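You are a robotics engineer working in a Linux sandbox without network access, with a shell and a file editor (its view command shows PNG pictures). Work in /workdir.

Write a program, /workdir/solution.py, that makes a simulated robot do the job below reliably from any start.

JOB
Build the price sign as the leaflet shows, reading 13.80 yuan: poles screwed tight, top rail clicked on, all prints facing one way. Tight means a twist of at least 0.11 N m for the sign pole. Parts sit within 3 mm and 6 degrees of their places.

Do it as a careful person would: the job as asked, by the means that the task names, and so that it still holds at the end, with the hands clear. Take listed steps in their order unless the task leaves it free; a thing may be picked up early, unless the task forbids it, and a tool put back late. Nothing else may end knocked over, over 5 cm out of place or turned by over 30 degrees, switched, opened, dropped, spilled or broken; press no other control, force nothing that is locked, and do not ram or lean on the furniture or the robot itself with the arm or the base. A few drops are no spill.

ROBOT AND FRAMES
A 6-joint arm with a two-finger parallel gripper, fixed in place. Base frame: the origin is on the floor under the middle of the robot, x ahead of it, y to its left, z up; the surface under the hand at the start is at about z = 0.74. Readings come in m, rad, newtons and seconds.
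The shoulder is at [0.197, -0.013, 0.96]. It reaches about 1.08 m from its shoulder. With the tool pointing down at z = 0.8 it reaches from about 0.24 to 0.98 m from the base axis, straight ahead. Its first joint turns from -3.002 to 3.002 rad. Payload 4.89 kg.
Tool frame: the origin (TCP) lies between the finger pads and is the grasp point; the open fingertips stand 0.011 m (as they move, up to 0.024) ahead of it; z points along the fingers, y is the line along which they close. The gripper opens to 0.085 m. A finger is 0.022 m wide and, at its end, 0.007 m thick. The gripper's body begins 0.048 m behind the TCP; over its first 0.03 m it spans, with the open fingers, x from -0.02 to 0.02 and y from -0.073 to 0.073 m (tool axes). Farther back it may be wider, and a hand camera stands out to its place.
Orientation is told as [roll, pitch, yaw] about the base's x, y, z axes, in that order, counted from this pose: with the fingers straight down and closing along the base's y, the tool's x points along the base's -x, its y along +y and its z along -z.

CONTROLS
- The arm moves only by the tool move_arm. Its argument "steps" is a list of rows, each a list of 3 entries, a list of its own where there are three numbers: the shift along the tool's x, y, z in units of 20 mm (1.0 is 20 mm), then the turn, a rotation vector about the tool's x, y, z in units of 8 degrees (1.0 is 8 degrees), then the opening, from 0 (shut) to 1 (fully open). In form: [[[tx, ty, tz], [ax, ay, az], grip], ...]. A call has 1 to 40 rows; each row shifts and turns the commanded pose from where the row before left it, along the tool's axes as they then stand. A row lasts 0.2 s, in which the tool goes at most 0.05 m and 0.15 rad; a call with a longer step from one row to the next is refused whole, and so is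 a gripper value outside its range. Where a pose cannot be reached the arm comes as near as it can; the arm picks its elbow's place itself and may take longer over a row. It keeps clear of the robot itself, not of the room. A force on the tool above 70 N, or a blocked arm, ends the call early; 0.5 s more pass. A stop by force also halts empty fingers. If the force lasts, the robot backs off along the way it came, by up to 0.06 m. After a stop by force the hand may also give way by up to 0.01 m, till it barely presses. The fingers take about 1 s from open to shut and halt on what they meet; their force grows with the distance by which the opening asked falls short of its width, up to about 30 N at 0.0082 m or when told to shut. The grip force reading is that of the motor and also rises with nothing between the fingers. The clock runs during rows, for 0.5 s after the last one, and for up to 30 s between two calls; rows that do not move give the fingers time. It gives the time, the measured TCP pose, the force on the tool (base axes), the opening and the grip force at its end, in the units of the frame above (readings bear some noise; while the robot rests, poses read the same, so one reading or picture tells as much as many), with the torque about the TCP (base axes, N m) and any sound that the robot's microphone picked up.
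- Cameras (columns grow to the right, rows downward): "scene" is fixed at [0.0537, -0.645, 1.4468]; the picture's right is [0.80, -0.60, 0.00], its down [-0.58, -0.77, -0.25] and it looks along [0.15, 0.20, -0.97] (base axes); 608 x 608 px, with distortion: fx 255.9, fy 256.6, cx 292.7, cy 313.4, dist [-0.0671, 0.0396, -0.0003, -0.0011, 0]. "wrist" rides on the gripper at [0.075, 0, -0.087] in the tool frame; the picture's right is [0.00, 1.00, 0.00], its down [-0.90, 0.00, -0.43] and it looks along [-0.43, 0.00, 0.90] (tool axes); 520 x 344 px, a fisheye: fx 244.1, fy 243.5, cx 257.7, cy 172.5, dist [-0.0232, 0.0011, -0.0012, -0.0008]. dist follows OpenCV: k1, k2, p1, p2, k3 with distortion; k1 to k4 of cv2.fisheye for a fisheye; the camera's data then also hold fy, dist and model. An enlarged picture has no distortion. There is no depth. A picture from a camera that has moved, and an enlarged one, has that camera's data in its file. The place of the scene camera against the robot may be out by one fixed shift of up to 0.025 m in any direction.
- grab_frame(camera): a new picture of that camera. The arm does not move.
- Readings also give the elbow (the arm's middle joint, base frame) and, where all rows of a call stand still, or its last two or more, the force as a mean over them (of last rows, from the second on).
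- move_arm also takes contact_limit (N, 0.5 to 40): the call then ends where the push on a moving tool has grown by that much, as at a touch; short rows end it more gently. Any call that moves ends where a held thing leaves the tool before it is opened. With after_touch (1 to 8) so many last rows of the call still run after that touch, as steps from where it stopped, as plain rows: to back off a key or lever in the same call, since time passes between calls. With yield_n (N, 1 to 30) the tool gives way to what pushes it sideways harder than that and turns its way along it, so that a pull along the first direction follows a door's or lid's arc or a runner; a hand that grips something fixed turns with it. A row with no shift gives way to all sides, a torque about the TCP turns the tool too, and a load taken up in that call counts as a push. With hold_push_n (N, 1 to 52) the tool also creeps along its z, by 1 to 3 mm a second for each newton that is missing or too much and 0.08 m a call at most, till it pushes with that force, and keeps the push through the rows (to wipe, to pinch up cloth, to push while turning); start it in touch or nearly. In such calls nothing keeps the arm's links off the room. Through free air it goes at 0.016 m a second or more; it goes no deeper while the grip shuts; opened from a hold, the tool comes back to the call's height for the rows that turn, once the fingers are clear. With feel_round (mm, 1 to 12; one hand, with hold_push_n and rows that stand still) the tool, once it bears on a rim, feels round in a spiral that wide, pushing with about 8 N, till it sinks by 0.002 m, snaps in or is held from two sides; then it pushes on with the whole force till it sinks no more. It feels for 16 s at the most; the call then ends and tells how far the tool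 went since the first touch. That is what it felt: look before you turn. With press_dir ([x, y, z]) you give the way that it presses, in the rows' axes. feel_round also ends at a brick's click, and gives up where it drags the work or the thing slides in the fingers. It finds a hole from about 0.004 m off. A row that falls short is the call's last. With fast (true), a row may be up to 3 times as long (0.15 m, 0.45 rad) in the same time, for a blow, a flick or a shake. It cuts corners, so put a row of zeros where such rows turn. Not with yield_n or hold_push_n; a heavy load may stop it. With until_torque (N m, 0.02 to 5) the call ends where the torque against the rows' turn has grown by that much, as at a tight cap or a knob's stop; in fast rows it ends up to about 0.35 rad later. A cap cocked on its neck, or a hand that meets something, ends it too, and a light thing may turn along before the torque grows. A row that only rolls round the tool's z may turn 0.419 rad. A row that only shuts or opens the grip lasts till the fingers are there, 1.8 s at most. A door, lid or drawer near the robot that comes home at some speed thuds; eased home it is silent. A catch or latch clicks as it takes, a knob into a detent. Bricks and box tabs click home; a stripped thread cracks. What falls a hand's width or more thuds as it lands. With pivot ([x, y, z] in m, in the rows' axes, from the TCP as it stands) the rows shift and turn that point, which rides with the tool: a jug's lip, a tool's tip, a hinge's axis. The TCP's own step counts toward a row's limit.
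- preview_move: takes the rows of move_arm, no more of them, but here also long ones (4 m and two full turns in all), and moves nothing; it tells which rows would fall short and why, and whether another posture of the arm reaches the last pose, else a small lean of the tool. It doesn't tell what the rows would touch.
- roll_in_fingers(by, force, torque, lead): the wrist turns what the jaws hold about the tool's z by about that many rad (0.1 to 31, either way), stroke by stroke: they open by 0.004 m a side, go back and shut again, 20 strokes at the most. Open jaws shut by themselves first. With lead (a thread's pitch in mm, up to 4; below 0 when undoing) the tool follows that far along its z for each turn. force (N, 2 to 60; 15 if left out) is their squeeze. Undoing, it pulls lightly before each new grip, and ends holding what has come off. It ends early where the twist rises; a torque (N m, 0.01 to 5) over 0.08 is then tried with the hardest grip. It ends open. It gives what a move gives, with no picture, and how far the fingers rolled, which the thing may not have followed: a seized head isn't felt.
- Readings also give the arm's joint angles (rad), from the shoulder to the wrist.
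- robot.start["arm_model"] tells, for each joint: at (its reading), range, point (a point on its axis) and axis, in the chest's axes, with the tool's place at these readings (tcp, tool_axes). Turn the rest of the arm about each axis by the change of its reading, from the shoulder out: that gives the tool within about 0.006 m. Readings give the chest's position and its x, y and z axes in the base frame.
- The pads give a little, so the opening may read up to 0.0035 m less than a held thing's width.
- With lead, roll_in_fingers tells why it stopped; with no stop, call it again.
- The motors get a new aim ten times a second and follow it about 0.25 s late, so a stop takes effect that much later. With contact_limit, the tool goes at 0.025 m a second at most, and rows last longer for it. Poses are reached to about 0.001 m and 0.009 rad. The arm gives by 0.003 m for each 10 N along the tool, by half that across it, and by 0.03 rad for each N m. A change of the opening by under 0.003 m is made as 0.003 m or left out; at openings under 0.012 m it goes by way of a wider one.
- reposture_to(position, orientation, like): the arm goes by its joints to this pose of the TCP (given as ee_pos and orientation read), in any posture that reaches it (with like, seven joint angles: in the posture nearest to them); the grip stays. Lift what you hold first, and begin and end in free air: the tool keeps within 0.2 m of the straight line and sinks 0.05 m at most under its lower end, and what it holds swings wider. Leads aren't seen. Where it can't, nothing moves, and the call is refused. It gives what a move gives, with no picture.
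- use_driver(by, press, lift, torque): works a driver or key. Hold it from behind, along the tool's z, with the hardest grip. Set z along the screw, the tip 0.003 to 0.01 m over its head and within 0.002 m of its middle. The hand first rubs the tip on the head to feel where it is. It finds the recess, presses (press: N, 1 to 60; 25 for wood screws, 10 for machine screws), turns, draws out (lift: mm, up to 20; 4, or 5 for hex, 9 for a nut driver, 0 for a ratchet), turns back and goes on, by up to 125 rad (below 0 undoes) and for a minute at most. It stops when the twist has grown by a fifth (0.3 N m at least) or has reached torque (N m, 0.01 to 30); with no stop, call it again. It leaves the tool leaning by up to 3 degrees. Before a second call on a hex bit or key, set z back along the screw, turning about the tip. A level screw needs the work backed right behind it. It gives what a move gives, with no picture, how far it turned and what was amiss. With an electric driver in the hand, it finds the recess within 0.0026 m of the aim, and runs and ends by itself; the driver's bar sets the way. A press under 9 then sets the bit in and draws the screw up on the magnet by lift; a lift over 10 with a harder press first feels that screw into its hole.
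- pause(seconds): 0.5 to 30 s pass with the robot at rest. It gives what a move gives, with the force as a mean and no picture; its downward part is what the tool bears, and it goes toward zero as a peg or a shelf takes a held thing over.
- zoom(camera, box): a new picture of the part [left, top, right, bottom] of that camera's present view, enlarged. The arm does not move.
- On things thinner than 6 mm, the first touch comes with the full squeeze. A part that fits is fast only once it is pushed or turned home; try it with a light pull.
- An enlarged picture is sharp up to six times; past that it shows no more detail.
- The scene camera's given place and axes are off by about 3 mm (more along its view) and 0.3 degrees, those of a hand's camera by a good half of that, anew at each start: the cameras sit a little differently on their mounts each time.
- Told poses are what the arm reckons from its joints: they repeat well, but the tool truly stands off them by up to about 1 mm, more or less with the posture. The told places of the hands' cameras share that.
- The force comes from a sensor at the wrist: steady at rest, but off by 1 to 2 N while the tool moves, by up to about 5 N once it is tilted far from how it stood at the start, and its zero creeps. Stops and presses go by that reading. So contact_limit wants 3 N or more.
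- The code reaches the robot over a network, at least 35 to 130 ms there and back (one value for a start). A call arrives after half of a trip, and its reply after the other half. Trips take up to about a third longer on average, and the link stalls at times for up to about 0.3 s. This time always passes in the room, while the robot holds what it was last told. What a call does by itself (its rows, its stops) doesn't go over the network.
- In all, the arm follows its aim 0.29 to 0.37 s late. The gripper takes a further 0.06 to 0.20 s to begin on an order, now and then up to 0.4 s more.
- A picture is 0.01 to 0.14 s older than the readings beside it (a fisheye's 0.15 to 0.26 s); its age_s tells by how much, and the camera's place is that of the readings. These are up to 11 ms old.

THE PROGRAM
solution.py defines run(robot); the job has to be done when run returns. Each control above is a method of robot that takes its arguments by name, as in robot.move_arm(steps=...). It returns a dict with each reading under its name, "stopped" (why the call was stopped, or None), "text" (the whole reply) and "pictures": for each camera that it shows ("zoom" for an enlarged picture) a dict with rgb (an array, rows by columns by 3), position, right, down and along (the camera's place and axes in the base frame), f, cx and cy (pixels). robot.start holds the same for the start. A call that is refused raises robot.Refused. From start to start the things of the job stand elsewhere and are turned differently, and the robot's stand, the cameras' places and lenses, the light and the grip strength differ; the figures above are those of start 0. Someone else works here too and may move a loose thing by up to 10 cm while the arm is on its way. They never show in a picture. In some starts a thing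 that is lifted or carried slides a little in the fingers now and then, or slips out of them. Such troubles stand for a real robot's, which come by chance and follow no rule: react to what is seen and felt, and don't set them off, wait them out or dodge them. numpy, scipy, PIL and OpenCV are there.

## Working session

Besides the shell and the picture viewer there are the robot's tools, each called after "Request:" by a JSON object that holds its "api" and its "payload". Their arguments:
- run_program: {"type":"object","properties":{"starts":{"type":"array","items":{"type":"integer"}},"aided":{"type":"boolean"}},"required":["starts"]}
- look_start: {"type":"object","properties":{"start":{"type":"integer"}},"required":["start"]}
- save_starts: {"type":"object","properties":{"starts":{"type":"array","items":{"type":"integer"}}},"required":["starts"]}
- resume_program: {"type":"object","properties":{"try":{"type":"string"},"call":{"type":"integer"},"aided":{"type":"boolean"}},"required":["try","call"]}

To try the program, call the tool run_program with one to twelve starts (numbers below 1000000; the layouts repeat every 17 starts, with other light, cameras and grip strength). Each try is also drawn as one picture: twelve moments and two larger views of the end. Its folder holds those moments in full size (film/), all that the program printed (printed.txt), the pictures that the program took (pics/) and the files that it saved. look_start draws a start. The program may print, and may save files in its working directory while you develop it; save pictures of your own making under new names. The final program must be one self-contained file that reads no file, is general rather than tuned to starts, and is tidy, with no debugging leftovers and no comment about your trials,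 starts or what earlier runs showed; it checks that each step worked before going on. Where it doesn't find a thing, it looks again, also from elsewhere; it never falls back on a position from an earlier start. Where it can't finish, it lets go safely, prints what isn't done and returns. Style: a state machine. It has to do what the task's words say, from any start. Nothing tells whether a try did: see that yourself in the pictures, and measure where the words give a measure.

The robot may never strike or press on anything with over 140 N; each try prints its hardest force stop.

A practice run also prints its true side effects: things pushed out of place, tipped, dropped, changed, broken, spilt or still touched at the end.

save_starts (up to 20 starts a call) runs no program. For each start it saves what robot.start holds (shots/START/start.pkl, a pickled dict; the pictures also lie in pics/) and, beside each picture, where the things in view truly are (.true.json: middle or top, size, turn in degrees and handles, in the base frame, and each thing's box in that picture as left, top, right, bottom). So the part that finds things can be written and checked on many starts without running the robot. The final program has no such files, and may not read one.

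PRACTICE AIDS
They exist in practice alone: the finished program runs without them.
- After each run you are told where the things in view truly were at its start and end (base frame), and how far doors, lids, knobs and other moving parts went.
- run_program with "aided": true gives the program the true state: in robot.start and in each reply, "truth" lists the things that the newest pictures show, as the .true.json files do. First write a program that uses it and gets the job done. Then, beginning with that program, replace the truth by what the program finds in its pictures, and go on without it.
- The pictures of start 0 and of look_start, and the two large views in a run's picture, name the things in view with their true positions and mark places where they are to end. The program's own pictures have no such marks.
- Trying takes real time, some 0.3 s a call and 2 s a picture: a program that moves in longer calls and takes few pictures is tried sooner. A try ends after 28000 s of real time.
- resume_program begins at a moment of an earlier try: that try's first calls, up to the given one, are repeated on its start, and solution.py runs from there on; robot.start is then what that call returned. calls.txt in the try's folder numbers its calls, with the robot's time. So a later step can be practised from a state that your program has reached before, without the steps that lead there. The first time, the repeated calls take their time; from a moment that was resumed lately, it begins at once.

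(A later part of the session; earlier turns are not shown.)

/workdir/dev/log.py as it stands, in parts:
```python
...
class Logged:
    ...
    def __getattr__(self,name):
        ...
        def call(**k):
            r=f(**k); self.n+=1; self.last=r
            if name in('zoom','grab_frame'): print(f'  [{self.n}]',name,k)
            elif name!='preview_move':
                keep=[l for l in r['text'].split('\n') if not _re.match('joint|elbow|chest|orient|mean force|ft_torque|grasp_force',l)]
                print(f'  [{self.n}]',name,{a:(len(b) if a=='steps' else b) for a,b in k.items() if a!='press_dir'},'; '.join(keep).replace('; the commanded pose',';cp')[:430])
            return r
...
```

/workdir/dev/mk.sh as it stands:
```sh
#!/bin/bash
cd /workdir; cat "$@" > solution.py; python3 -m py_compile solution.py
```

```bash
cd /workdir; cat src/i_scene.py src/f_arm.py src/g_eyes.py
```

```text
# ---------------------------------------------------------------- the things on the table

class Part(Thing):
    """A named thing: on is the part that carries it, home its place in a holder, legend what is printed on it.

    It is absent while it is in the hand or has to be searched for.
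    """

    def __init__(self, name, shape, T, on=None):
        super().__init__(shape, T)
        self.name, self.on = name, on
        self.home, self.legend, self.absent = None, None, False

    @property
    def corners(self):
        return apply(self.T, self.shape.corners)

    def rides(self, other):
        return self.on is not None and (self.on is other or self.on.rides(other))


class Place:
    """Where a part is set down: a pose in the axes of a carrier, or in the base frame if there is none.

    The part meets the place's rim at entry (mm) above it, and is in once it has sunk to within rest (mm) of it.
    """

    def __init__(self, carrier, offset, entry=0.0, rest=4.0):
        self.carrier, self.offset, self.entry, self.rest = carrier, offset, entry * MM, rest * MM

    @property
    def T(self):
        return self.offset if self.carrier is None else self.carrier.T @ self.offset

    def at(self, T):
        """The same place, for the part at another pose."""
        return Place(self.carrier, self.offset @ inv(self.T) @ T, self.entry / MM, self.rest / MM)


def at(*mm):
    return pose(None, np.multiply(mm, MM))


def trusted(fit):
    return fit.share > (0.45 if fit.shape.colour == "grey" else 0.55) and fit.count >= 15


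def fit_part(part, guess, views, others, shift=5.0, angle=8.0, reach=6.0):
    """Fit a part from a guess that may be off by so many mm and degrees. Plates are known to lie level."""
    tilt = 0.2 if part.shape in (BASE, STAND, TILE_HOLDER, CARD_HOLDER) else angle
    give = np.array([shift * MM, shift * MM, 0.6 * shift * MM, tilt * DEG, tilt * DEG, angle * DEG])
    return Fit(part.shape, guess, views, give, pose(None, apply(guess, part.shape.middle)), others, reach * MM)


def lowest(shape, T):
    """How far a shape's lowest point is above the table."""
    return float(apply(T, shape.hulls[0])[:, 2].min() - TABLE)


def grounded(shape, T, eye):
    """A pose that was seen from an eye, laid true on the table if it nearly is."""
    up, middle = T[2, :3], apply(T, shape.middle)
    R = T[:3, :3] @ turn(np.cross(unit(np.where(np.abs(up) < 3 * DEG, 0, up)), up))
    U, ray = pose(R, middle - R @ shape.middle), eye - middle
    return shifted(U, -lowest(shape, U) * ray / ray[2]) if lowest(shape, U) < 4 * MM else T


class Scene:
    """Where everything stands, kept up to date by looking."""

    def __init__(self, arm):
        self.arm, self.eyes = arm, Eyes(arm)
        self.parts, self.table = [], None
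        self.inside = np.array([arm.kin.origin, arm.pose[:3, 3]])

    def named(self, name):
        return next(part for part in self.parts if part.name == name)

    def others(self, *but):
        return [part for part in self.parts if part not in but and not part.absent]

    def obstacles(self, *but):
        return Obstacles(self.arm.kin, self.others(*but), self.table.walls)

    def shift(self, part, T):
        """Note a part's new pose; what it carries goes along."""
        for other in self.parts:
            if other.rides(part):
                other.T = T @ inv(part.T) @ other.T
        part.T = T

    def go(self, postures, obstacles=None):
        """Go to the first of the postures to which there is a clear way. False if there is none."""
        arm, obstacles = self.arm, obstacles or self.obstacles()
        for q in itertools.islice(postures, 12):
            for way in itertools.islice(obstacles.routes(arm.joints, q, max(arm.gap, arm.opening), arm.load), 25):
                legs = arm.blocked(way)
                if not any(leg[0] for leg in legs):
                    arm.travel(way)
                    return True
                if legs[-1][1]:
                    break
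        return False

    def bare_spots(self, room, near):
        """Points of the table within easy reach, those with the room asked and close to near first."""
        tree = self.obstacles().tree
        spots = [p for p in self.table.lattice(0.04) if 0.4 < np.linalg.norm((p - self.arm.kin.origin)[:2]) < 0.82]
        return sorted(spots, key=lambda p: 0.1 * np.linalg.norm(p - near) - min(tree.query(p)[0], self.table.depth(p), room))

    # ---- the first look round

    def glance(self):
        """Rise, and see roughly where the table is."""
        arm, views = self.arm, []
        arm.line(shifted(arm.aim, (TABLE + 0.46 - arm.aim[2, 3]) * EZ), 0.04)
        q = arm.joints
        for roll in sorted((-60 * DEG, 0, 60 * DEG), key=lambda a: abs(a - q[5])):
            arm.travel([np.append(q[:5], roll)])
            views.append(self.eyes.wide())
        self.table = Table(views, self.inside)
        return views

    def overview(self, pitch=0.37, lean=0.0):
        """Pictures of the whole table, from above everything that may stand on it."""
        high = Obstacles(self.arm.kin, [], self.table.walls + [(-EZ, -TABLE - 0.28)])
        ways, views = self.obstacles() if self.parts else high, []
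        for centre in self.table.lattice(pitch):
            patch = centre + box_corners((-0.1, -0.1, 0), (0.1, 0.1, 0))
            if self.go(self.eyes.stances(high, patch, 0.52, lean * DEG), ways):
                views.append(self.eyes.close(centre, 0.29))
        return views

    def discover(self, views):
        """Find all the things in pictures of the table, roughly."""
        self.parts, found = [], []
        for name, shape in INVENTORY:
            guesses = Evidence(views, shape.colour, found, self.table).search(shape, *self.table.extent)
            part, kit = Part(name, shape, np.eye(4)), KITS.get(shape, ())
            if shape is LEAFLET:
                guesses = guesses[:1]
            elif kit:
                tones = {s.colour: Evidence(views, s.colour, found, self.table) for _, s, _, _ in kit}
                guesses = [(U, (filled + np.mean([np.divide(*tones[s.colour].overlap(s, U @ at(*p)))
                                                  for _, s, p, _ in kit])) / 2)
                           for T, filled in guesses for U in (T, flipped(shape, T, EZ))]
            else:
                fits = [(fit_part(part, U, views, found), filled) for T, filled in guesses if filled > 0.15
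                        for U in [T] + rivals(shape, T)]
                guesses = [(fit.T, 0.6 * fit.merit + 0.1 * filled) for fit, filled in fits if fit.count > 20]
            part.T, score = max(guesses, key=lambda guess: guess[1], default=(None, 0))
            if score < 0.3:
                raise Trouble(f"the {name} is not to be seen")
            found.append(part)
            for name, s, p, depth in kit:
                found.append(Part(name, s, part.T @ at(*p), part))
                found[-1].home = Place(part, at(*p), depth, 6)
        self.parts = found

    def calibrate(self, views):
        """Correct the camera's place by pictures of the fingers, then the things' places by the views once more."""
        arm = self.arm
        for spot in self.bare_spots(0.2, arm.aim[:3, 3])[:24:8]:
            if self.go(self.eyes.stances(self.obstacles(), spot[None], 0.2, 25 * DEG)):
                pictures = []
                for gap in (arm.WIDEST, 0.045, 0.012):
                    arm.grip(gap)
                    tip, half = finger_tip(gap), gap / 2 + 0.007
                    pads = box_corners((-0.011, -half, tip - 0.038), (0.011, half, tip))
                    pictures.append(self.eyes.close(apply(arm.aim, pads), 0.005))
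                if calibrate(pictures) > 0.6:
                    break
                self.eyes.camera.fix = np.eye(4)
        for part in self.parts:
            if part.on is None and part.shape is not LEAFLET:
                fit = fit_part(part, part.T, views, self.others(part))
                if trusted(fit):
                    self.shift(part, fit.T)

    # ---- finding one part

    def look(self, parts, leans, margin):
        """Pictures of some parts, one for each lean; the last is taken from the printed side of the last part."""
        pts, obstacles, views = np.vstack([part.corners for part in parts]), self.obstacles(), []
        centre, last = (pts.min(0) + pts.max(0)) / 2, parts[-1]
        size = np.linalg.norm(pts - centre, axis=1).max() + margin
        printed = last.shape in (TILE, CARD) and abs(last.T[2, 1]) < 0.7 and not last.absent
        for k, lean in enumerate(leans):
            side = heading(-last.T[:3, 1]) if printed and k == len(leans) - 1 else None
            aims = np.vstack([last.corners, 2 * centre - last.corners[:1], 2 * centre - last.corners[-1:]])
            for extra in (0, 0.1, 0.25):
                stances = self.eyes.stances(obstacles, aims, 0.17 + 0.9 * size + extra, lean * DEG, views, parts, side)
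                if self.go(stances, obstacles):
                    views.append(self.eyes.close(pts, margin))
                    break
            else:
                raise Trouble(f"the {last.name} cannot be looked at")
        return views

    def guesses(self, part, views, lo, hi, loose):
        """Poses at which the views show something like the part, turned as little as may be from its last one."""
        others = [other for other in self.others(part) if not other.rides(part)]
        found = Evidence(views, part.shape.colour, others, self.table).search(part.shape, lo, hi, loose)
        return [min(lookalikes(part.shape, T), key=lambda U: apart(U, part.T)[1]) for T, filled in found if filled > 0.2]

    def settle(self, part, views):
        """True, with its pose made exact, if the views show the part near where it was believed."""
        others, shape = self.others(part), part.shape
        poses = [part.T] + (rivals(shape, part.T) if part.on is None else [])
        fit = max((fit_part(part, T, views, others) for T in poses), key=lambda f: f.merit)
        if fit.share < (0.6 if shape.colour == "grey" else 0.7):
            poses = self.guesses(part, views, part.corners.min(0) - 0.03, part.corners.max(0) + 0.03, shape in MOVED)
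            fits = [fit_part(part, U, views, others) for T in poses[:3] for U in [T] + rivals(shape, T)]
            fit = max([fit] + fits, key=lambda f: f.merit + 0.1 * (f is fit))
        if not trusted(fit):
            return False
        T = fit.T
        if shape in (TILE, CARD):
            legend, T = read(shape, T, views, others)
            if legend and part.legend not in (None, legend):
                return False
            part.legend = part.legend or legend
        if part.on is None and shape in MOVED:
            T = grounded(shape, T, np.mean([view.pose[:3, 3] for view in views], 0))
        self.shift(part, T)
        return True

    def measure(self, part):
        """Look at a part and its carrier from two sides. Gives those of them that are not where they were believed."""
        parts = [part] if part.on is None else [part.on, part]
        views = self.look(parts, (20, 45), 0.02)
        for thing in parts:
            if not self.settle(thing, views):
                return thing
        for tile in self.parts:
            if tile.shape is TILE and tile.on is parts[0] and tile.legend is None:
                tile.legend, tile.T = read(TILE, tile.T, views, self.others(tile))
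        return None

    def locate(self, part):
        """Make a part's pose exact; if it is not where it was believed, look farther and farther round."""
        if not part.absent:
            missing = self.measure(part)
            if missing not in (None, part):
                self.locate(missing)
                missing = self.measure(part)
            if missing is None:
                return
            if part.on is not None and any(other.rides(part) for other in self.parts):
                self.locate(part.on)
                if self.measure(part) is None:
                    return
        last, part.on = part.T, None
        for attempt in range(3):
            self.shift(part, last)
            part.absent = True
            if attempt == 0:
                views, (lo, hi) = self.look([part], (15, 35, 35), 0.13), part.middle + np.array([[-0.25], [0.25]])
            else:
                views, (lo, hi) = self.overview(0.37, 25 * (attempt - 1)), self.table.extent
            for T in self.guesses(part, views, lo, hi, part.shape in MOVED)[:3]:
                self.shift(part, T)
                part.absent = False
                if self.measure(part) is None:
                    return
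        self.shift(part, last)
        part.absent = True
        raise Trouble(f"the {part.name} was not found")


# ---------------------------------------------------------------- the arm

class Trouble(Exception):
    """A step did not go as planned."""


class Arm:
    """The robot's moves, given as tool poses in the base frame. load is the held thing, posed in tool axes."""

    WIDEST = 0.085

    def __init__(self, robot):
        self.robot = robot
        self.kin = Kinematics(robot.start)
        self.reading = robot.start
        self.aim = self.pose
        self.opening = min(self.WIDEST, self.gap)
        self.settled = True
        self.load = None

    @property
    def pose(self):
        R = Rotation.from_euler("xyz", self.reading["orientation"]).as_matrix() @ DOWN
        return pose(R, self.reading["ee_pos"])

    @property
    def joints(self):
        q = self.kin.joints(self.aim)
        return np.array(self.reading["joint angles"])[[0, 1, 3, 4, 5, 6]] if q is None else q

    @property
    def gap(self):
        return self.reading["finger_gap"]

    @property
    def force(self):
        return np.array(self.reading["ft_force"])

    def _heed(self, reading):
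        self.reading, self.settled = reading, False
        if "left the tool" in (reading["stopped"] or ""):
            self.aim = self.pose
            raise Trouble("the part slipped out of the fingers")

    def _rows(self, path):
        steps = [inv(A) @ B for A, B in zip([self.aim] + path, path)]
        return [[(step[:3, 3] / 0.02).tolist(), (turn_vector(step[:3, :3]) / (8 * DEG)).tolist(),
                 self.opening / self.WIDEST] for step in steps]

    def blocked(self, postures):
        """For each leg of a way through postures, whether the robot itself is in the way: (anywhere, at its end)."""
        qs, n = [self.joints] + list(postures), min(20, 39 // len(postures))
        path = [self.kin.tool(a + (b - a) * (i + 1) / n) for a, b in zip(qs, qs[1:]) for i in range(n)]
        try:
            text = self.robot.preview_move(steps=self._rows(path))["text"]
        except self.robot.Refused:
            return [(True, False)] * len(postures)
        short = [int(row) - 1 for row in re.findall(r"\d+", text.split("(")[0])]
        return [(any(row // n == leg for row in short), (leg + 1) * n - 1 in short) for leg in range(len(postures))]

    def follow(self, path, **options):
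        """Go through the poses, one row each. False if the arm was stopped or fell short."""
        for first in range(0, len(path), 40):
            piece = path[first:first + 40]
            rows, self.aim = self._rows(piece), piece[-1]
            self._heed(self.robot.move_arm(steps=rows, **options))
            if self.reading["stopped"] or "out of reach" in self.reading["text"] or apart(self.aim, self.pose)[0] > 0.012:
                self.aim = self.pose
                return False
        return True

    def line(self, T, step=0.02, **options):
        A, (d, a) = self.aim, apart(self.aim, T)
        n = int(max(d / step, a / 0.1)) + 1
        if self.follow([between(A, T, (i + 1) / n) for i in range(n)], **options):
            return True
        if "on the row's line" in self.reading["text"]:
            self.aim = between(A, T, (self.pose - A)[:3, 3] @ (T - A)[:3, 3] / d ** 2)
        return False

    def move(self, T, step=0.02):
        """A straight move that must get through."""
        if not self.line(T, step):
            raise Trouble("the arm was stopped on its way")

    def travel(self, postures):
        """Go through postures, turning the joints evenly and easing in and out."""
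        qs = [self.joints] + list(postures)
        fine = [qs[0]] + [a + (b - a) * i / 30 for a, b in zip(qs, qs[1:]) for i in range(1, 31)]
        tools = [self.kin.tool(q) for q in fine]
        steps = [apart(A, B) for A, B in zip(tools, tools[1:])]
        speed = 1.0 if self.load is None else 0.7
        length = np.cumsum([0] + [max(d / 0.042, a / 0.13) / speed + 1e-9 for d, a in steps])
        n = int(length[-1]) + 4
        pace = np.minimum(1, np.minimum(np.arange(1, n + 1), np.arange(n, 0, -1)) / 3)
        marks = np.cumsum(pace) / pace.sum() * length[-1]
        path = np.column_stack([np.interp(marks, length, column) for column in np.array(fine).T])
        if not self.follow([self.kin.tool(q) for q in path]):
            raise Trouble("the arm was stopped on its way")

    def grip(self, opening):
        self.opening = float(np.clip(opening, 0, self.WIDEST))
        self.follow([self.aim] * 2)

    def press(self, force, rows=5, **options):
        """Push straight down with a force."""
        self.follow([self.aim] * rows, hold_push_n=force, press_dir=(-self.aim[2, :3]).tolist(), **options)
        self.aim = self.pose

    def screw(self, torque):
        """Screw in what stands between the fingers. True once the twist has risen to the torque."""
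        self._heed(self.robot.roll_in_fingers(by=25, force=15, torque=torque, lead=1.25))
        self.aim, self.opening = self.pose, self.gap
        return "rose to the torque" in self.reading["text"]

    def unscrew(self):
        self._heed(self.robot.roll_in_fingers(by=-5, force=30, torque=0.5, lead=-1.25))
        self.aim, self.opening = self.pose, self.gap

    def settle(self):
        if not self.settled:
            self._heed(self.robot.pause(seconds=0.5))
            self.settled = True


# ---------------------------------------------------------------- looking

class Eyes:
    """The wrist camera, and the choice of places from which it looks."""

    def __init__(self, arm):
        self.arm, self.robot = arm, arm.robot
        self.camera = Camera()
        self.lens = View(self.robot.start["pictures"]["wrist"], self.camera)
        self.mounts = []
        self.mount = inv(arm.pose) @ self.lens.told

    def _view(self, picture):
        view = View(picture, self.camera)
        if len(self.mounts) < 8:
            self.mounts.append(inv(self.arm.pose) @ view.told)
            self.mount = between(self.mount, self.mounts[-1], 1 / len(self.mounts))
        view.tool, view.gap = view.told @ inv(self.mount), self.arm.gap
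        self.arm.aim = between(self.arm.aim, view.tool, 0.6)
        view.hand = [Thing(hand_shape(round(view.gap / MM)), view.tool)]
        if self.arm.load is not None:
            view.load = [Thing(self.arm.load.shape, view.tool @ self.arm.load.T)]
        return view

    def wide(self):
        self.arm.settle()
        return self._view(self.robot.grab_frame(camera="wrist")["pictures"]["wrist"])

    def close(self, pts, margin=0.01):
        """An enlarged picture of the space round some points."""
        self.arm.settle()
        pts = (np.atleast_2d(pts)[:, None] + margin * np.vstack([np.eye(3), -np.eye(3)])).reshape(-1, 3)
        c = apply(inv(self.arm.pose @ self.mount), pts)
        c[:, 2] = np.maximum(c[:, 2], 0.6 * np.linalg.norm(c[:, :2], axis=1))
        uv = np.clip(self.lens.pixels(c), 0, self.lens.size)
        lo = np.minimum(np.floor(uv.min(0)), self.lens.size - 20)
        hi = np.maximum(np.ceil(uv.max(0)), lo + 20)
        return self._view(self.robot.zoom(camera="wrist", box=[int(v) for v in (*lo, *hi)])["pictures"]["zoom"])

    def stances(self, obstacles, pts, distance, lean, unlike=(), but=(), side=None):
        """Postures from which the wrist camera sees the points, best first.

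        lean is the wanted angle from the vertical and side, if given, the wanted heading from the points.
        """
        centre = (pts.min(0) + pts.max(0)) / 2
        now = self.arm.joints
        sight = pose(turn(EY * -14 * DEG), self.mount[:3, 3])
        found = []
        for tilt, count in ((0, 1), (18, 6), (33, 10), (47, 12), (60, 12)):
            for az in np.arange(count) * 2 * math.pi / count:
                out = level(az) * math.sin(tilt * DEG) + EZ * math.cos(tilt * DEG)
                cost = abs(tilt * DEG - lean) * 4
                if side is not None:
                    cost += 3 * abs(wrap(az - side)) if tilt else 6
                for view in unlike:
                    cost += 5 * math.exp(-np.linalg.norm(unit(view.pose[:3, 3] - centre) - out) / 0.35)
                for spin in np.arange(8) * math.pi / 4:
                    T = pose(axes(-out, level(az + spin)), centre + out * distance) @ inv(sight)
                    q = obstacles.posture(T, 0.1)
                    if q is not None:
                        same = sum(math.exp(-apart(T, view.tool)[1] / 0.7) for view in unlike)
                        found.append((cost + 2 * same + 0.45 * np.abs(q - now) @ (2, 1, 1, 1, 1, 0.6), out, q))
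        heap = [(cost, i, False) for i, (cost, _, _) in enumerate(found)]
        heapq.heapify(heap)
        while heap:
            cost, i, checked = heapq.heappop(heap)
            _, out, q = found[i]
            if checked:
                yield q
            elif obstacles.room(q, self.arm.gap, self.arm.load) > 0.03:
                screens = [thing for thing in obstacles.things if thing not in but]
                heapq.heappush(heap, (cost + 12 * hidden(centre + out * distance, pts, screens).mean(), i, True))
```

```bash
cd /workdir; cat src/c_parts.py src/e_world.py; cat dev/t_x.py dev/lib.py
```

```text
# Every part has x along the sign, its printed side towards -y, and its origin under its middle.
TABLE = 0.74
PRICE = "Y1380"
STUDS = (-70, 70)
SLOTS = (-87.1, -46.1, -5.1, 46.1, 87.1)
POCKETS = [(x, -40) for x in (-81, -27, 27, 81)] + [(x, 40) for x in (-54, 0, 54)]


def frame_shape():
    boxes = [(-122, 122, -14, 14, 0, 15.6, 0.3), (-108, 108, 4.5, 8.6, 15.6, 55.6, 0.8)]
    for s in (-1, 1):
        boxes += [(*sorted((s * 108.1, s * 122)), -7.9, 7.9, 15.6, 75.6, 0.3),
                  (*sorted((s * 102.4, s * 108.1)), -7.4, -4.5, 15.6, 55.6, 0.8),
                  (*sorted((s * 105.7, s * 108.1)), -4.5, 4.5, 15.6, 55.6, 0.8)]
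    for x, web, lip in ((-66.6, 2, 5.1), (-25.6, 2, 5.1), (20.5, 7, 10.1), (66.6, 2, 5.1)):
        boxes += [(x - web, x + web, -4.5, 4.5, 15.6, 55.6, 0.8), (x - lip, x + lip, -7.4, -4.5, 15.6, 55.6, 0.8)]
    return Shape("red", boxes, [(x, 0, 3.5, 75.6, 84, 1.5) for x in (-115, 115)])


def rail_shape():
    boxes = [(-122, 122, -11, 11, 0, 10.8, 0.3), (-106.5, 63, 2.6, 6.1, 10.8, 23.8, 0.8),
             (-106.5, 63, -6.1, -2.6, 10.8, 23.8, 0.8), (-106.5, -102.5, -2.6, 2.6, 10.8, 23.8, 0.8),
             (59, 63, -2.6, 2.6, 10.8, 23.8, 0.8)]
    return Shape("red", boxes, [(92, 0, 9, 10.8, 30.7, 0.3)],
                 [(92, 0, 5.1, 30.7), (-115, 0, 4.1, 10.8), (115, 0, 4.1, 10.8)])


def star_shape():
    a, r = np.arange(24) * math.pi / 12, np.tile((31, 23), 12)
    return Shape("orange", rods=[(0, 0, 4, 0, 36, 0.5)], step=2,
                 plate=(np.column_stack([r * np.cos(a), 57.8 + r * np.sin(a)]), 2))


def pocket(x, y, long, wide, top):
    return [(x - long - 4, x + long + 4, y + s * (wide + 1.5) - 1.5, y + s * (wide + 1.5) + 1.5, 12, top, 0.8)
            for s in (-1, 1)] + [(x + s * (long + 2) - 2, x + s * (long + 2) + 2, y - wide, y + wide, 12, top, 0.8)
                                 for s in (-1, 1)]


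@functools.lru_cache(maxsize=None)
def hand_shape(gap_mm):
    """The gripper with its camera, in tool axes."""
    g, tip = gap_mm / 2, finger_tip(gap_mm * MM) / MM
    steps = [(6.8, g, g + 7, tip - 1.3, tip), (9.3, g, g + 7, tip - 3.8, tip - 1.3),
             (11, g, g + 7, tip - 38, tip - 3.8), (9, g + 7, g + 13, tip - 40, tip - 9),
             (15, g, g + 34, tip - 58, tip - 38), (20, 0.7 * g, max(g + 34, 0.6 * g + 50), tip - 75, tip - 56),
             (20, 0, 0.3 * g + 63, -105, -48)]
    boxes = [(-x, x, *sorted((s * y0, s * y1)), z0, z1, 0) for x, y0, y1, z0, z1 in steps for s in (-1, 1)]
    boxes += [(-38, 38, -38, 38, -150, -78, 0), (-58, -38, -18, 18, -127, -80, 0)]
    return Shape("hand", boxes, step=30)


def finger_tip(gap):
    """How far the fingertips stand ahead of the TCP at an opening."""
    return math.sqrt(0.0575 ** 2 - (gap / 2 - 0.0055) ** 2) - 0.033


BASE = Shape("grey", [(-105, 105, -45, 45, 0, 12, 2.0)], [(x, 0, 4, 12, 24, 1.7) for x in STUDS], dim=8)
STAND = Shape("grey", [(-105, 105, -45, 45, 0, 12, 2.0)],
              [rod for x in STUDS for rod in ((x, 0, 10.8, 12, 82, 0.3), (x, 0, 4.1, 82, 96, 1.0))], dim=8)
POLE = Shape("grey", rods=[(0, 0, 10.8, 0, 70, 0.3), (0, 0, 4.1, 70, 84, 1.0)], rings=[(0, 0, 10.8, 15)], step=2)
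FRAME = frame_shape()
TILE = Shape("yellow", [(-18, 18, -4, 4, 0, 58, 1.0)], step=2)
RAIL = rail_shape()
CARD = Shape("grey", [(-80, 80, -2, 2, 0, 60, 0.2)])
STAR = star_shape()
TILE_HOLDER = Shape("wood", [(-115, 115, -60, 60, 0, 12, 1.0)]
                    + [b for x, y in POCKETS for b in pocket(x, y, 19.5, 5.5, 28)])
CARD_HOLDER = Shape("wood", [(-135, 135, -45, 45, 0, 12, 1.0)] + pocket(-40, 25, 81.5, 3.5, 24),
                    [(90, -12, 10.5, 12, 32, 0.5), (-100, -23, 3.5, 12, 22, 0.5), (-30, -23, 3.5, 12, 22, 0.5)])
LEAFLET = Shape("paper", [(-212, 212, -99 + 0.5 * z, 99 - 0.18 * z, z, z + 19, 0) for z in range(0, 266, 19)], step=10)
HAND_CAMERA = (np.array([[0.036, -0.016, -0.135]]), np.array([[0.104, 0.016, -0.08]]))

# What the holders carry: name, shape, place, depth of the pocket.
KITS = {TILE_HOLDER: [("tile", TILE, (x, y, 12), 16) for x, y in POCKETS],
        CARD_HOLDER: [("name card", CARD, (-40, 25, 12), 12), ("starburst", STAR, (90, -12, 12), 20)]}
MOVED = (POLE, FRAME, TILE, RAIL, CARD, STAR)
INVENTORY = [("leaflet", LEAFLET), ("tile holder", TILE_HOLDER), ("card holder", CARD_HOLDER), ("frame", FRAME),
             ("top rail", RAIL), ("base", BASE), ("pole", POLE), ("pole", POLE)]


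# ---------------------------------------------------------------- what stands where, and paths round it

def box_distance(pts, lo, hi):
    """Least distance from the points to the boxes; below zero inside."""
    d = np.maximum(lo[None] - pts[:, None], pts[:, None] - hi[None])
    return float((np.sqrt(np.sum(np.maximum(d, 0) ** 2, 2)) + np.minimum(d.max(2), 0)).min())


def segment_distance(pts, a, b):
    s = np.clip((pts - a) @ (b - a) / ((b - a) @ (b - a)), 0, 1)
    return float(np.linalg.norm(pts - a - s[:, None] * (b - a), axis=1).min())


def hidden(eye, pts, things, by=4 * MM):
    """Which of the points the things hide from an eye."""
    rays = pts - eye
    dist = np.linalg.norm(rays, axis=1)
    rays /= dist[:, None]
    hit = np.zeros(len(pts), bool)
    for thing in things:
        to = thing.middle - eye
        if np.linalg.norm(to - rays * (rays @ to)[:, None], axis=1).min() < thing.shape.radius:
            hit |= thing.cast(eye, rays)[0] < dist - by
    return hit


class Obstacles:
    """A snapshot of the things, the table and the walls, for asking how much room the arm has."""

    FAR = 0.04

    def __init__(self, kin, things, walls):
        self.kin, self.things, self.walls = kin, things, walls
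        pts = np.vstack([apply(t.T, t.shape.skin) for t in things] + [np.zeros((1, 3))])
        self.pts, self.tree = pts, cKDTree(pts)

    def near(self, centre, radius):
        return self.pts[self.tree.query_ball_point(centre, radius + self.FAR)]

    def bounds(self, pts, radius=0.0, table=True):
        room = pts[:, 2].min() - TABLE if table else self.FAR + radius
        for normal, offset in self.walls:
            room = min(room, offset - (pts @ normal).max())
        return room - radius

    def blocks(self, T, lo, hi, table=True):
        """Room round boxes that stand at a pose."""
        room = min(self.FAR, self.bounds(apply(T, box_corners(lo, hi)), table=table))
        a, b = lo.min(0), hi.max(0)
        pts = apply(inv(T), self.near(apply(T, (a + b) / 2), np.linalg.norm(b - a) / 2))
        pts = pts[np.all((pts > a - room) & (pts < b + room), 1)] if room > 0 else pts[:0]
        return min(room, box_distance(pts, lo, hi)) if len(pts) else room

    def arm(self, q):
        """Room round the links and the camera."""
        elbow, first, second, third, T = self.kin.chain(q)
        z, link, left = T[:3, 2], unit(third - second), unit(second - first)
        room = self.blocks(T, *HAND_CAMERA)
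        for a, b, r in ((third + 0.1 * z, third - 0.02 * z, 0.042), (third, second - 0.025 * link, 0.043),
                        (second, first - 0.025 * left, 0.045), (first, elbow, 0.046)):
            room = min(room, self.bounds(np.array([a, b]), r))
            pts = self.near((a + b) / 2, np.linalg.norm(b - a) / 2 + r)
            if len(pts):
                room = min(room, segment_distance(pts, a, b) - r)
        return room

    def hand(self, T, gap):
        return self.blocks(T, *hand_shape(round(gap / MM)).blocks)

    def room(self, q, gap, load=None):
        """Room round arm, hand and load; load is a thing whose pose is given in tool axes."""
        T = self.kin.tool(q)
        room = min(self.arm(q), self.hand(T, gap))
        return room if load is None else min(room, self.blocks(T @ load.T, *load.shape.blocks))

    def posture(self, T, slack=0.0):
        """Joint angles for a pose that the arm takes with ease, else None."""
        q = self.kin.joints(T)
        if q is None or q[2] < 0.3 + 2 * slack or not 0.4 + slack < q[4] < 2.52 - slack:
            return None
        if np.any(q < self.kin.limits[:, 0] + 0.06 + slack) or np.any(q > self.kin.limits[:, 1] - 0.06 - slack):
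            return None
        return q if q[2] < 2.7 and -0.2 < q[3] < 4.4 else None

    def straight(self, A, B, slack=0.0):
        """Postures along a straight move, or None if the arm cannot follow it."""
        d, a = apart(A, B)
        n = int(max(d / 0.03, a / 0.25)) + 1
        qs = [self.posture(between(A, B, i / n), slack) for i in range(n + 1)]
        if any(q is None for q in qs) or np.abs(np.diff(qs, axis=0)).max() > 0.8:
            return None
        return qs

    def routes(self, start, goal, gap, load=None):
        """Lists of postures from start to goal, between which the joints may turn evenly without meeting anything."""
        ends = [self.room(q, gap, load) for q in (start, goal)]
        tools = [self.kin.tool(q) for q in (start, goal)]

        def raised(k, up, back):
            T = tools[k]
            inward = -unit((T[:3, 3] - self.kin.origin) * (1, 1, 0))
            q = self.posture(shifted(T, up * EZ + back * inward))
            return q if q is not None and abs(q[5] - (start, goal)[k][5]) < 1.5 else None

        def clear(a, b, margin):
            d, angle = apart(self.kin.tool(a), self.kin.tool(b))
            n = int(max(d / 0.02, np.abs(b - a).max() / 0.12)) + 1
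            for i in sorted(range(1, n + 1), key=lambda i: -(i & -i)):
                q = a + (b - a) * i / n
                T = self.kin.tool(q)
                need = margin
                for k in (0, 1):
                    d, angle = apart(T, tools[k])
                    need = min(need, ends[k] - MM + 0.2 * (d + 0.1 * angle))
                if self.room(q, gap, load) < need:
                    return False
            return True

        lifts = [(0, 0), (0.04, 0), (0.04, 0.04), (0.09, 0), (0.09, 0.06), (0.04, -0.12), (0.15, 0.05), (0.15, 0.14),
                 (0.09, -0.22), (0.22, 0.12), (0.22, 0.25), (0.3, 0.3)]
        for margin in (0.03, 0.012):
            if clear(start, goal, margin):
                yield [goal]
            ways = [[], []]
            for k, q in enumerate((start, goal)):
                for up, back in lifts:
                    via = q if up == 0 else raised(k, up, back)
                    if via is not None and (up == 0 or clear(q, via, margin)):
                        ways[k].append((up + abs(back), via))
            for (m, a), (n, b) in sorted(itertools.product(*ways), key=lambda w: w[0][0] + w[1][0]):
                if m + n > 0 and clear(a, b, margin):
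                    yield [a, b, goal]
exec(open('/workdir/dev/lib.py').read())
for sh in MOVED: print(len(grasps_of(sh)),sum(g.rough for g in grasps_of(sh)))
# lying plates: finger clearance
d,sc=scene_of(RUNS[0]); kin=Kinematics(pickle.load(open('/workdir/shots/18/start.pkl','rb')))
class A: pass
sc.arm=A(); sc.arm.kin=kin
base=sc.named('base'); goalF=base.T@at(0,0,82)
for sh,name,off,e in ((TILE,'tile',(0,0,82+15.6),40),(CARD,'name card',(-21.7,0,82+86),13),(STAR,'starburst',(92,0,82+86),20),(RAIL,'top rail',(0,0,82+75.6),8),(FRAME,'frame',(0,0,82),14)):
    part=sc.named(name); keep=part.T
    if sh in (TILE,CARD,STAR):
        h=sc.named('tile holder' if sh is TILE else 'card holder'); part.home=Place(h,inv(h.T)@part.T,12,6)
    spot=sc.bare_spots(0.15,part.middle)[0]
    for yaw in range(0,360,60):
        T=pose(turn(EZ*yaw*DEG)@turn(EX*(85 if sh is FRAME else 90)*DEG),spot)@pose(p=-sh.middle); part.T=shifted(T,-lowest(sh,T)*EZ); goal=Place(base,at(*off),e,5); out=[]; t0=time.time()
        try:
            for _ in range(3):
                here=holds(sc.obstacles(part),grasps_of(sh),twins(sh,part.T),0.045)
                a,p,b=next_leg(sc,part,goal,here,collections.Counter()); part.T=b.T
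                out.append('%d:%s/%.0f'%(len(here),'goal' if p is goal else p.carrier.name if p.carrier else 'table',math.acos(np.clip(b.T[2,2],-1,1))/DEG))
                if p is goal: break
        except Trouble as ex: out.append('FAIL %d'%len(here))
        print(name,yaw,out,'%.1fs'%(time.time()-t0),flush=True)
    part.T=keep
import pickle,glob,time,sys,json
from PIL import Image
exec(compile(''.join(open(f).read() for f in sorted(glob.glob('/workdir/src/[a-z]_*.py')))+open('/workdir/dev/truth.py').read(),'/tmp/all.py','exec'))
open('/tmp/all.py','w').write(''.join(open(f).read() for f in sorted(glob.glob('/workdir/src/[a-z]_*.py'))))
np.set_printoptions(precision=2,suppress=True,linewidth=200)
def mkview(rgb,told,focal,centre,cam):
    return View(dict(rgb=rgb,right=told[:3,0],down=told[:3,1],along=told[:3,2],position=told[:3,3],f=focal[0],fy=focal[1],cx=centre[0],cy=centre[1]),cam)
def loadpic(f):
    f=f[:-4] if f.endswith('.png') else f
    d=json.load(open(f+'.json')); d={k:(np.array(v) if isinstance(v,list) else v) for k,v in d.items()}
    d['rgb']=np.array(Image.open(f+'.png').convert('RGB')); return d
def draw_fit(fit,k,gain=1.0,up=1):
    v=fit.views[k]; m=fit.matches[k]
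    im=cv2.resize(np.clip(v.rgb*float(gain),0,255).astype(np.uint8),None,fx=up,fy=up,interpolation=cv2.INTER_CUBIC)
    if len(m[0]):
        r,_,_,sc=residuals(v,fit.T,m); uv=v.project(apply(fit.T,m[0]))
        for p,w,e,s,kd in zip(uv,m[3],r,sc,m[4]):
            c=((0,255,0) if kd==0 else (0,255,255)) if (w>0 and abs(e)<0.45*MM+0.8/s) else (255,0,255)
            cv2.circle(im,tuple(np.round(((p+0.5)*up-0.5)*16).astype(int)),16,c,-1,cv2.LINE_AA,4)
    return im
def draw_thing(im,v,th,c=(0,255,0)):
    e=Edges(th,v)
    for p in v.project(apply(th.T,e.local)): cv2.circle(im,tuple(np.round(p*16).astype(int)),14,c,-1,cv2.LINE_AA,4)
    return im
def grid(ims,cols,size,f='/workdir/pics/m.png',labels=None):
    ims=[cv2.resize(i,(size,int(i.shape[0]*size/i.shape[1])),interpolation=cv2.INTER_AREA) for i in ims]
    H=max(i.shape[0] for i in ims); W=np.zeros((H*((len(ims)+cols-1)//cols),cols*size,3),np.uint8)
    for k,i in enumerate(ims):
        if labels: cv2.putText(i,str(labels[k]),(3,14),0,0.45,(255,255,0),1,cv2.LINE_AA)
        W[k//cols*H:k//cols*H+i.shape[0],k%cols*size:(k%cols+1)*size]=i
    Image.fromarray(W).save(f)
class Data:
    def __init__(s,run):
        s.run=run; s.tr,vs,s.inside,fv,close=pickle.load(open(run+'/log.pkl','rb')); s.cam=Camera()
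        s.views=[unpack(d,s.cam) for d in vs]; s.table=Table(s.views,s.inside)
        s.fv=[unpack(d,s.cam) for d in fv]; s.close={k:[unpack(d,s.cam) for d in v] for k,v in close.items()}
        s.things={k:truth_thing(t) for k,t in s.tr.items()}
RUNS=sorted(glob.glob('/workdir/runs/02[01]_*'))
def scene_of(r):
    d=Data(r); calibrate(d.fv); sc=Scene.__new__(Scene); sc.table=d.table; shp=dict(INVENTORY); shp.update({'tile':TILE,'name card':CARD,'starburst':STAR})
    sc.parts=[Part(n,shp[n],T) for n,T in pickle.load(open(r+'/found.pkl','rb'))]; return d,sc
```

```bash
cd /workdir; dev/mk.sh src/[a-l]_*.py dev/log.py; wc -l solution.py
```

```text
2304 solution.py
```

Request:
{"api": "run_program", "payload": {"starts": [0], "aided": true}}

```text
start 0: the program ran to its end; ended at 105 s after 61 calls; force stops 0; side effects: none; picture: runs/029_start0/film.png
truly, at the start (base frame, m): sign base middle [0.225, -0.522, 0.752], turned -162.0 degrees; price frame middle [-0.05, -0.689, 0.782], turned 57.0 degrees; yuan tile middle [0.485, -0.478, 0.781], turned -135.0 degrees; number one tile middle [0.599, -0.477, 0.781], turned -135.0 degrees; number three tile middle [0.598, -0.363, 0.781], turned -135.0 degrees; number eight tile middle [0.637, -0.438, 0.781], turned -135.0 degrees; number zero tile middle [0.523, -0.44, 0.781], turned -135.0 degrees; name card middle [0.108, -0.737, 0.782], turned -140.0 degrees; orange starburst middle [-0.015, -0.792, 0.795], turned -140.0 degrees; sign pole middle [0.116, -0.877, 0.751], turned 57.0 degrees; sign pole middle [0.294, -0.703, 0.751], turned 79.0 degrees; top rail middle [0.124, -0.803, 0.755], turned -135.0 degrees
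truly, at the end (base frame, m): sign base middle [0.225, -0.522, 0.752], turned -162.0 degrees; price frame middle [-0.05, -0.689, 0.782], turned 57.0 degrees; yuan tile middle [0.485, -0.478, 0.781], turned -135.0 degrees; number one tile middle [0.599, -0.477, 0.781], turned -135.0 degrees; number three tile middle [0.598, -0.363, 0.781], turned -135.0 degrees; number eight tile middle [0.637, -0.438, 0.781], turned -135.0 degrees; number zero tile middle [0.523, -0.44, 0.781], turned -135.0 degrees; name card middle [0.108, -0.737, 0.782], turned -140.0 degrees; orange starburst middle [-0.015, -0.792, 0.795], turned -140.0 degrees; sign pole middle [0.116, -0.877, 0.751], turned 57.0 degrees; sign pole middle [0.294, -0.703, 0.751], turned 79.0 degrees; top rail middle [0.124, -0.803, 0.755], turned -135.0 degrees; card holder middle [0.061, -0.743, 0.756], turned -140.0 degrees; leaflet middle [0.475, -0.818, 0.873], turned -131.0 degrees; number five tile middle [0.561, -0.515, 0.781], turned -135.0 degrees; tile holder middle [0.57, -0.449, 0.754], turned -135.0 degrees
CRASH Traceback (most recent call last):
  File "solution.py", line 2303, in run
    try: job.run()
         ~~~~~~~^^
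  File "solution.py", line 2027, in run
    state = getattr(self, state.name.lower())()
  File "solution.py", line 2296, in g
    print('==',name,'call',self.robot.n,'t %.0f'%self.robot.last['t'],'real %.0f'%(_t.time()-_T0)); return f(self)
                                                 ~~~~~~~~~~~~~~~^^^^^
KeyError: 't'
```

```bash
cd /workdir; sed -i "s/self.n+=1; self.last=r/self.n+=1; self.last=r if 't' in r else self.last/" dev/log.py; dev/mk.sh src/[a-l]_*.py dev/log.py; dev/lg 029_start0 200
```

```text
== survey call 0 t 0 real 0
     discover leaflet(478,-820) tile holder(571,-450) card holder(60,-744) frame(-52,-689) top rail(124,-803) base(225,-524) pole(294,-704) pole(116,-879)
     cal 0.99 [-0.6 -0.2  0.9 -0.5 -1.  -0.1]
      fit 1 calibrate TILE_HOLDER OK 0.65 372 [-0.8 -1.   1.6] [-0.  -0.1  1. ]
      fit 2 calibrate CARD_HOLDER OK 0.88 428 [-1.5  0.5 -1.4] [-0.  -0.  -0.3]
      fit 3 calibrate FRAME OK 0.71 340 [ 1.5 -0.5 -0.7] [-0.  -0.3 -0.2]
      fit 4 calibrate RAIL OK 0.96 451 [-1.6  0.2 -0.6] [ 3.7 -0.9 -0.2]
      fit 5 calibrate BASE OK 1.00 225 [-0.5  1.   0.2] [-0.  -0.1  0. ]
      fit 6 calibrate POLE OK 0.82 213 [ 0.2 -1.4  0.9] [0.4 0.1 0. ]
      fit 7 calibrate POLE OK 0.72 290 [1.1 1.3 1.9] [ 5.3 -0.8  4.8]
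      fit 8 settle BASE OK 0.85 202 [ 0.9 -0.8 -1.5] [0.2 0.2 0.1]
CRASH Traceback (most recent call last):
  File "solution.py", line 2303, in run
    try: job.run()
         ~~~~~~~^^
  File "solution.py", line 2027, in run
    state = getattr(self, state.name.lower())()
  File "solution.py", line 2296, in g
    print(==,name,call,self.robot.n,t %.0f%self.robot.last[t],real %.0f%(_t.time()-_T0)); return f(self)
                                                 ~~~~~~~~~~~~~~~^^^^^
KeyError: t
```

Request:
{"api": "run_program", "payload": {"starts": [0], "aided": true}}

```text
start 0: the program ran to its end; ended at 1286 s after 637 calls; force stops 0; side effects: none; picture: runs/030_start0/film.png
truly, at the start (base frame, m): sign base middle [0.225, -0.522, 0.752], turned -162.0 degrees; price frame middle [-0.05, -0.689, 0.782], turned 57.0 degrees; yuan tile middle [0.485, -0.478, 0.781], turned -135.0 degrees; number one tile middle [0.599, -0.477, 0.781], turned -135.0 degrees; number three tile middle [0.598, -0.363, 0.781], turned -135.0 degrees; number eight tile middle [0.637, -0.438, 0.781], turned -135.0 degrees; number zero tile middle [0.523, -0.44, 0.781], turned -135.0 degrees; name card middle [0.108, -0.737, 0.782], turned -140.0 degrees; orange starburst middle [-0.015, -0.792, 0.795], turned -140.0 degrees; sign pole middle [0.116, -0.877, 0.751], turned 57.0 degrees; sign pole middle [0.294, -0.703, 0.751], turned 79.0 degrees; top rail middle [0.124, -0.803, 0.755], turned -135.0 degrees
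truly, at the end (base frame, m): sign base middle [0.225, -0.523, 0.752], turned -162.0 degrees; price frame middle [0.225, -0.524, 0.864], turned -162.0 degrees; yuan tile middle [0.307, -0.496, 0.867], turned -162.0 degrees; number one tile middle [0.268, -0.508, 0.867], turned -162.0 degrees; number three tile middle [0.229, -0.521, 0.867], turned -162.0 degrees; number eight tile middle [0.181, -0.538, 0.867], turned -162.0 degrees; number zero tile middle [0.142, -0.55, 0.867], turned -162.0 degrees; name card middle [0.108, -0.737, 0.782], turned -140.0 degrees; orange starburst middle [-0.015, -0.792, 0.795], turned -140.0 degrees; sign pole middle [0.159, -0.545, 0.794], turned -111.0 degrees; sign pole middle [0.292, -0.501, 0.794], turned -78.0 degrees; top rail middle [0.225, -0.524, 0.913], turned -162.0 degrees; number seven tile middle [0.561, -0.401, 0.781], turned -135.0 degrees; tile holder middle [0.57, -0.449, 0.754], turned -135.0 degrees; number five tile middle [0.561, -0.515, 0.781], turned -135.0 degrees
CLICK: the arm was stopped on its way
CLICK: the arm was stopped on its way
CLICK: the arm was stopped on its way
CLICK: the arm was stopped on its way
CLICK: the arm was stopped on its way
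CLICK: the arm was stopped on its way
CLICK: the arm was stopped on its way
CLICK: the arm was stopped on its way
CLICK: the arm was stopped on its way
Not done: click on the top rail; put in the name card; put in the starburst.
```

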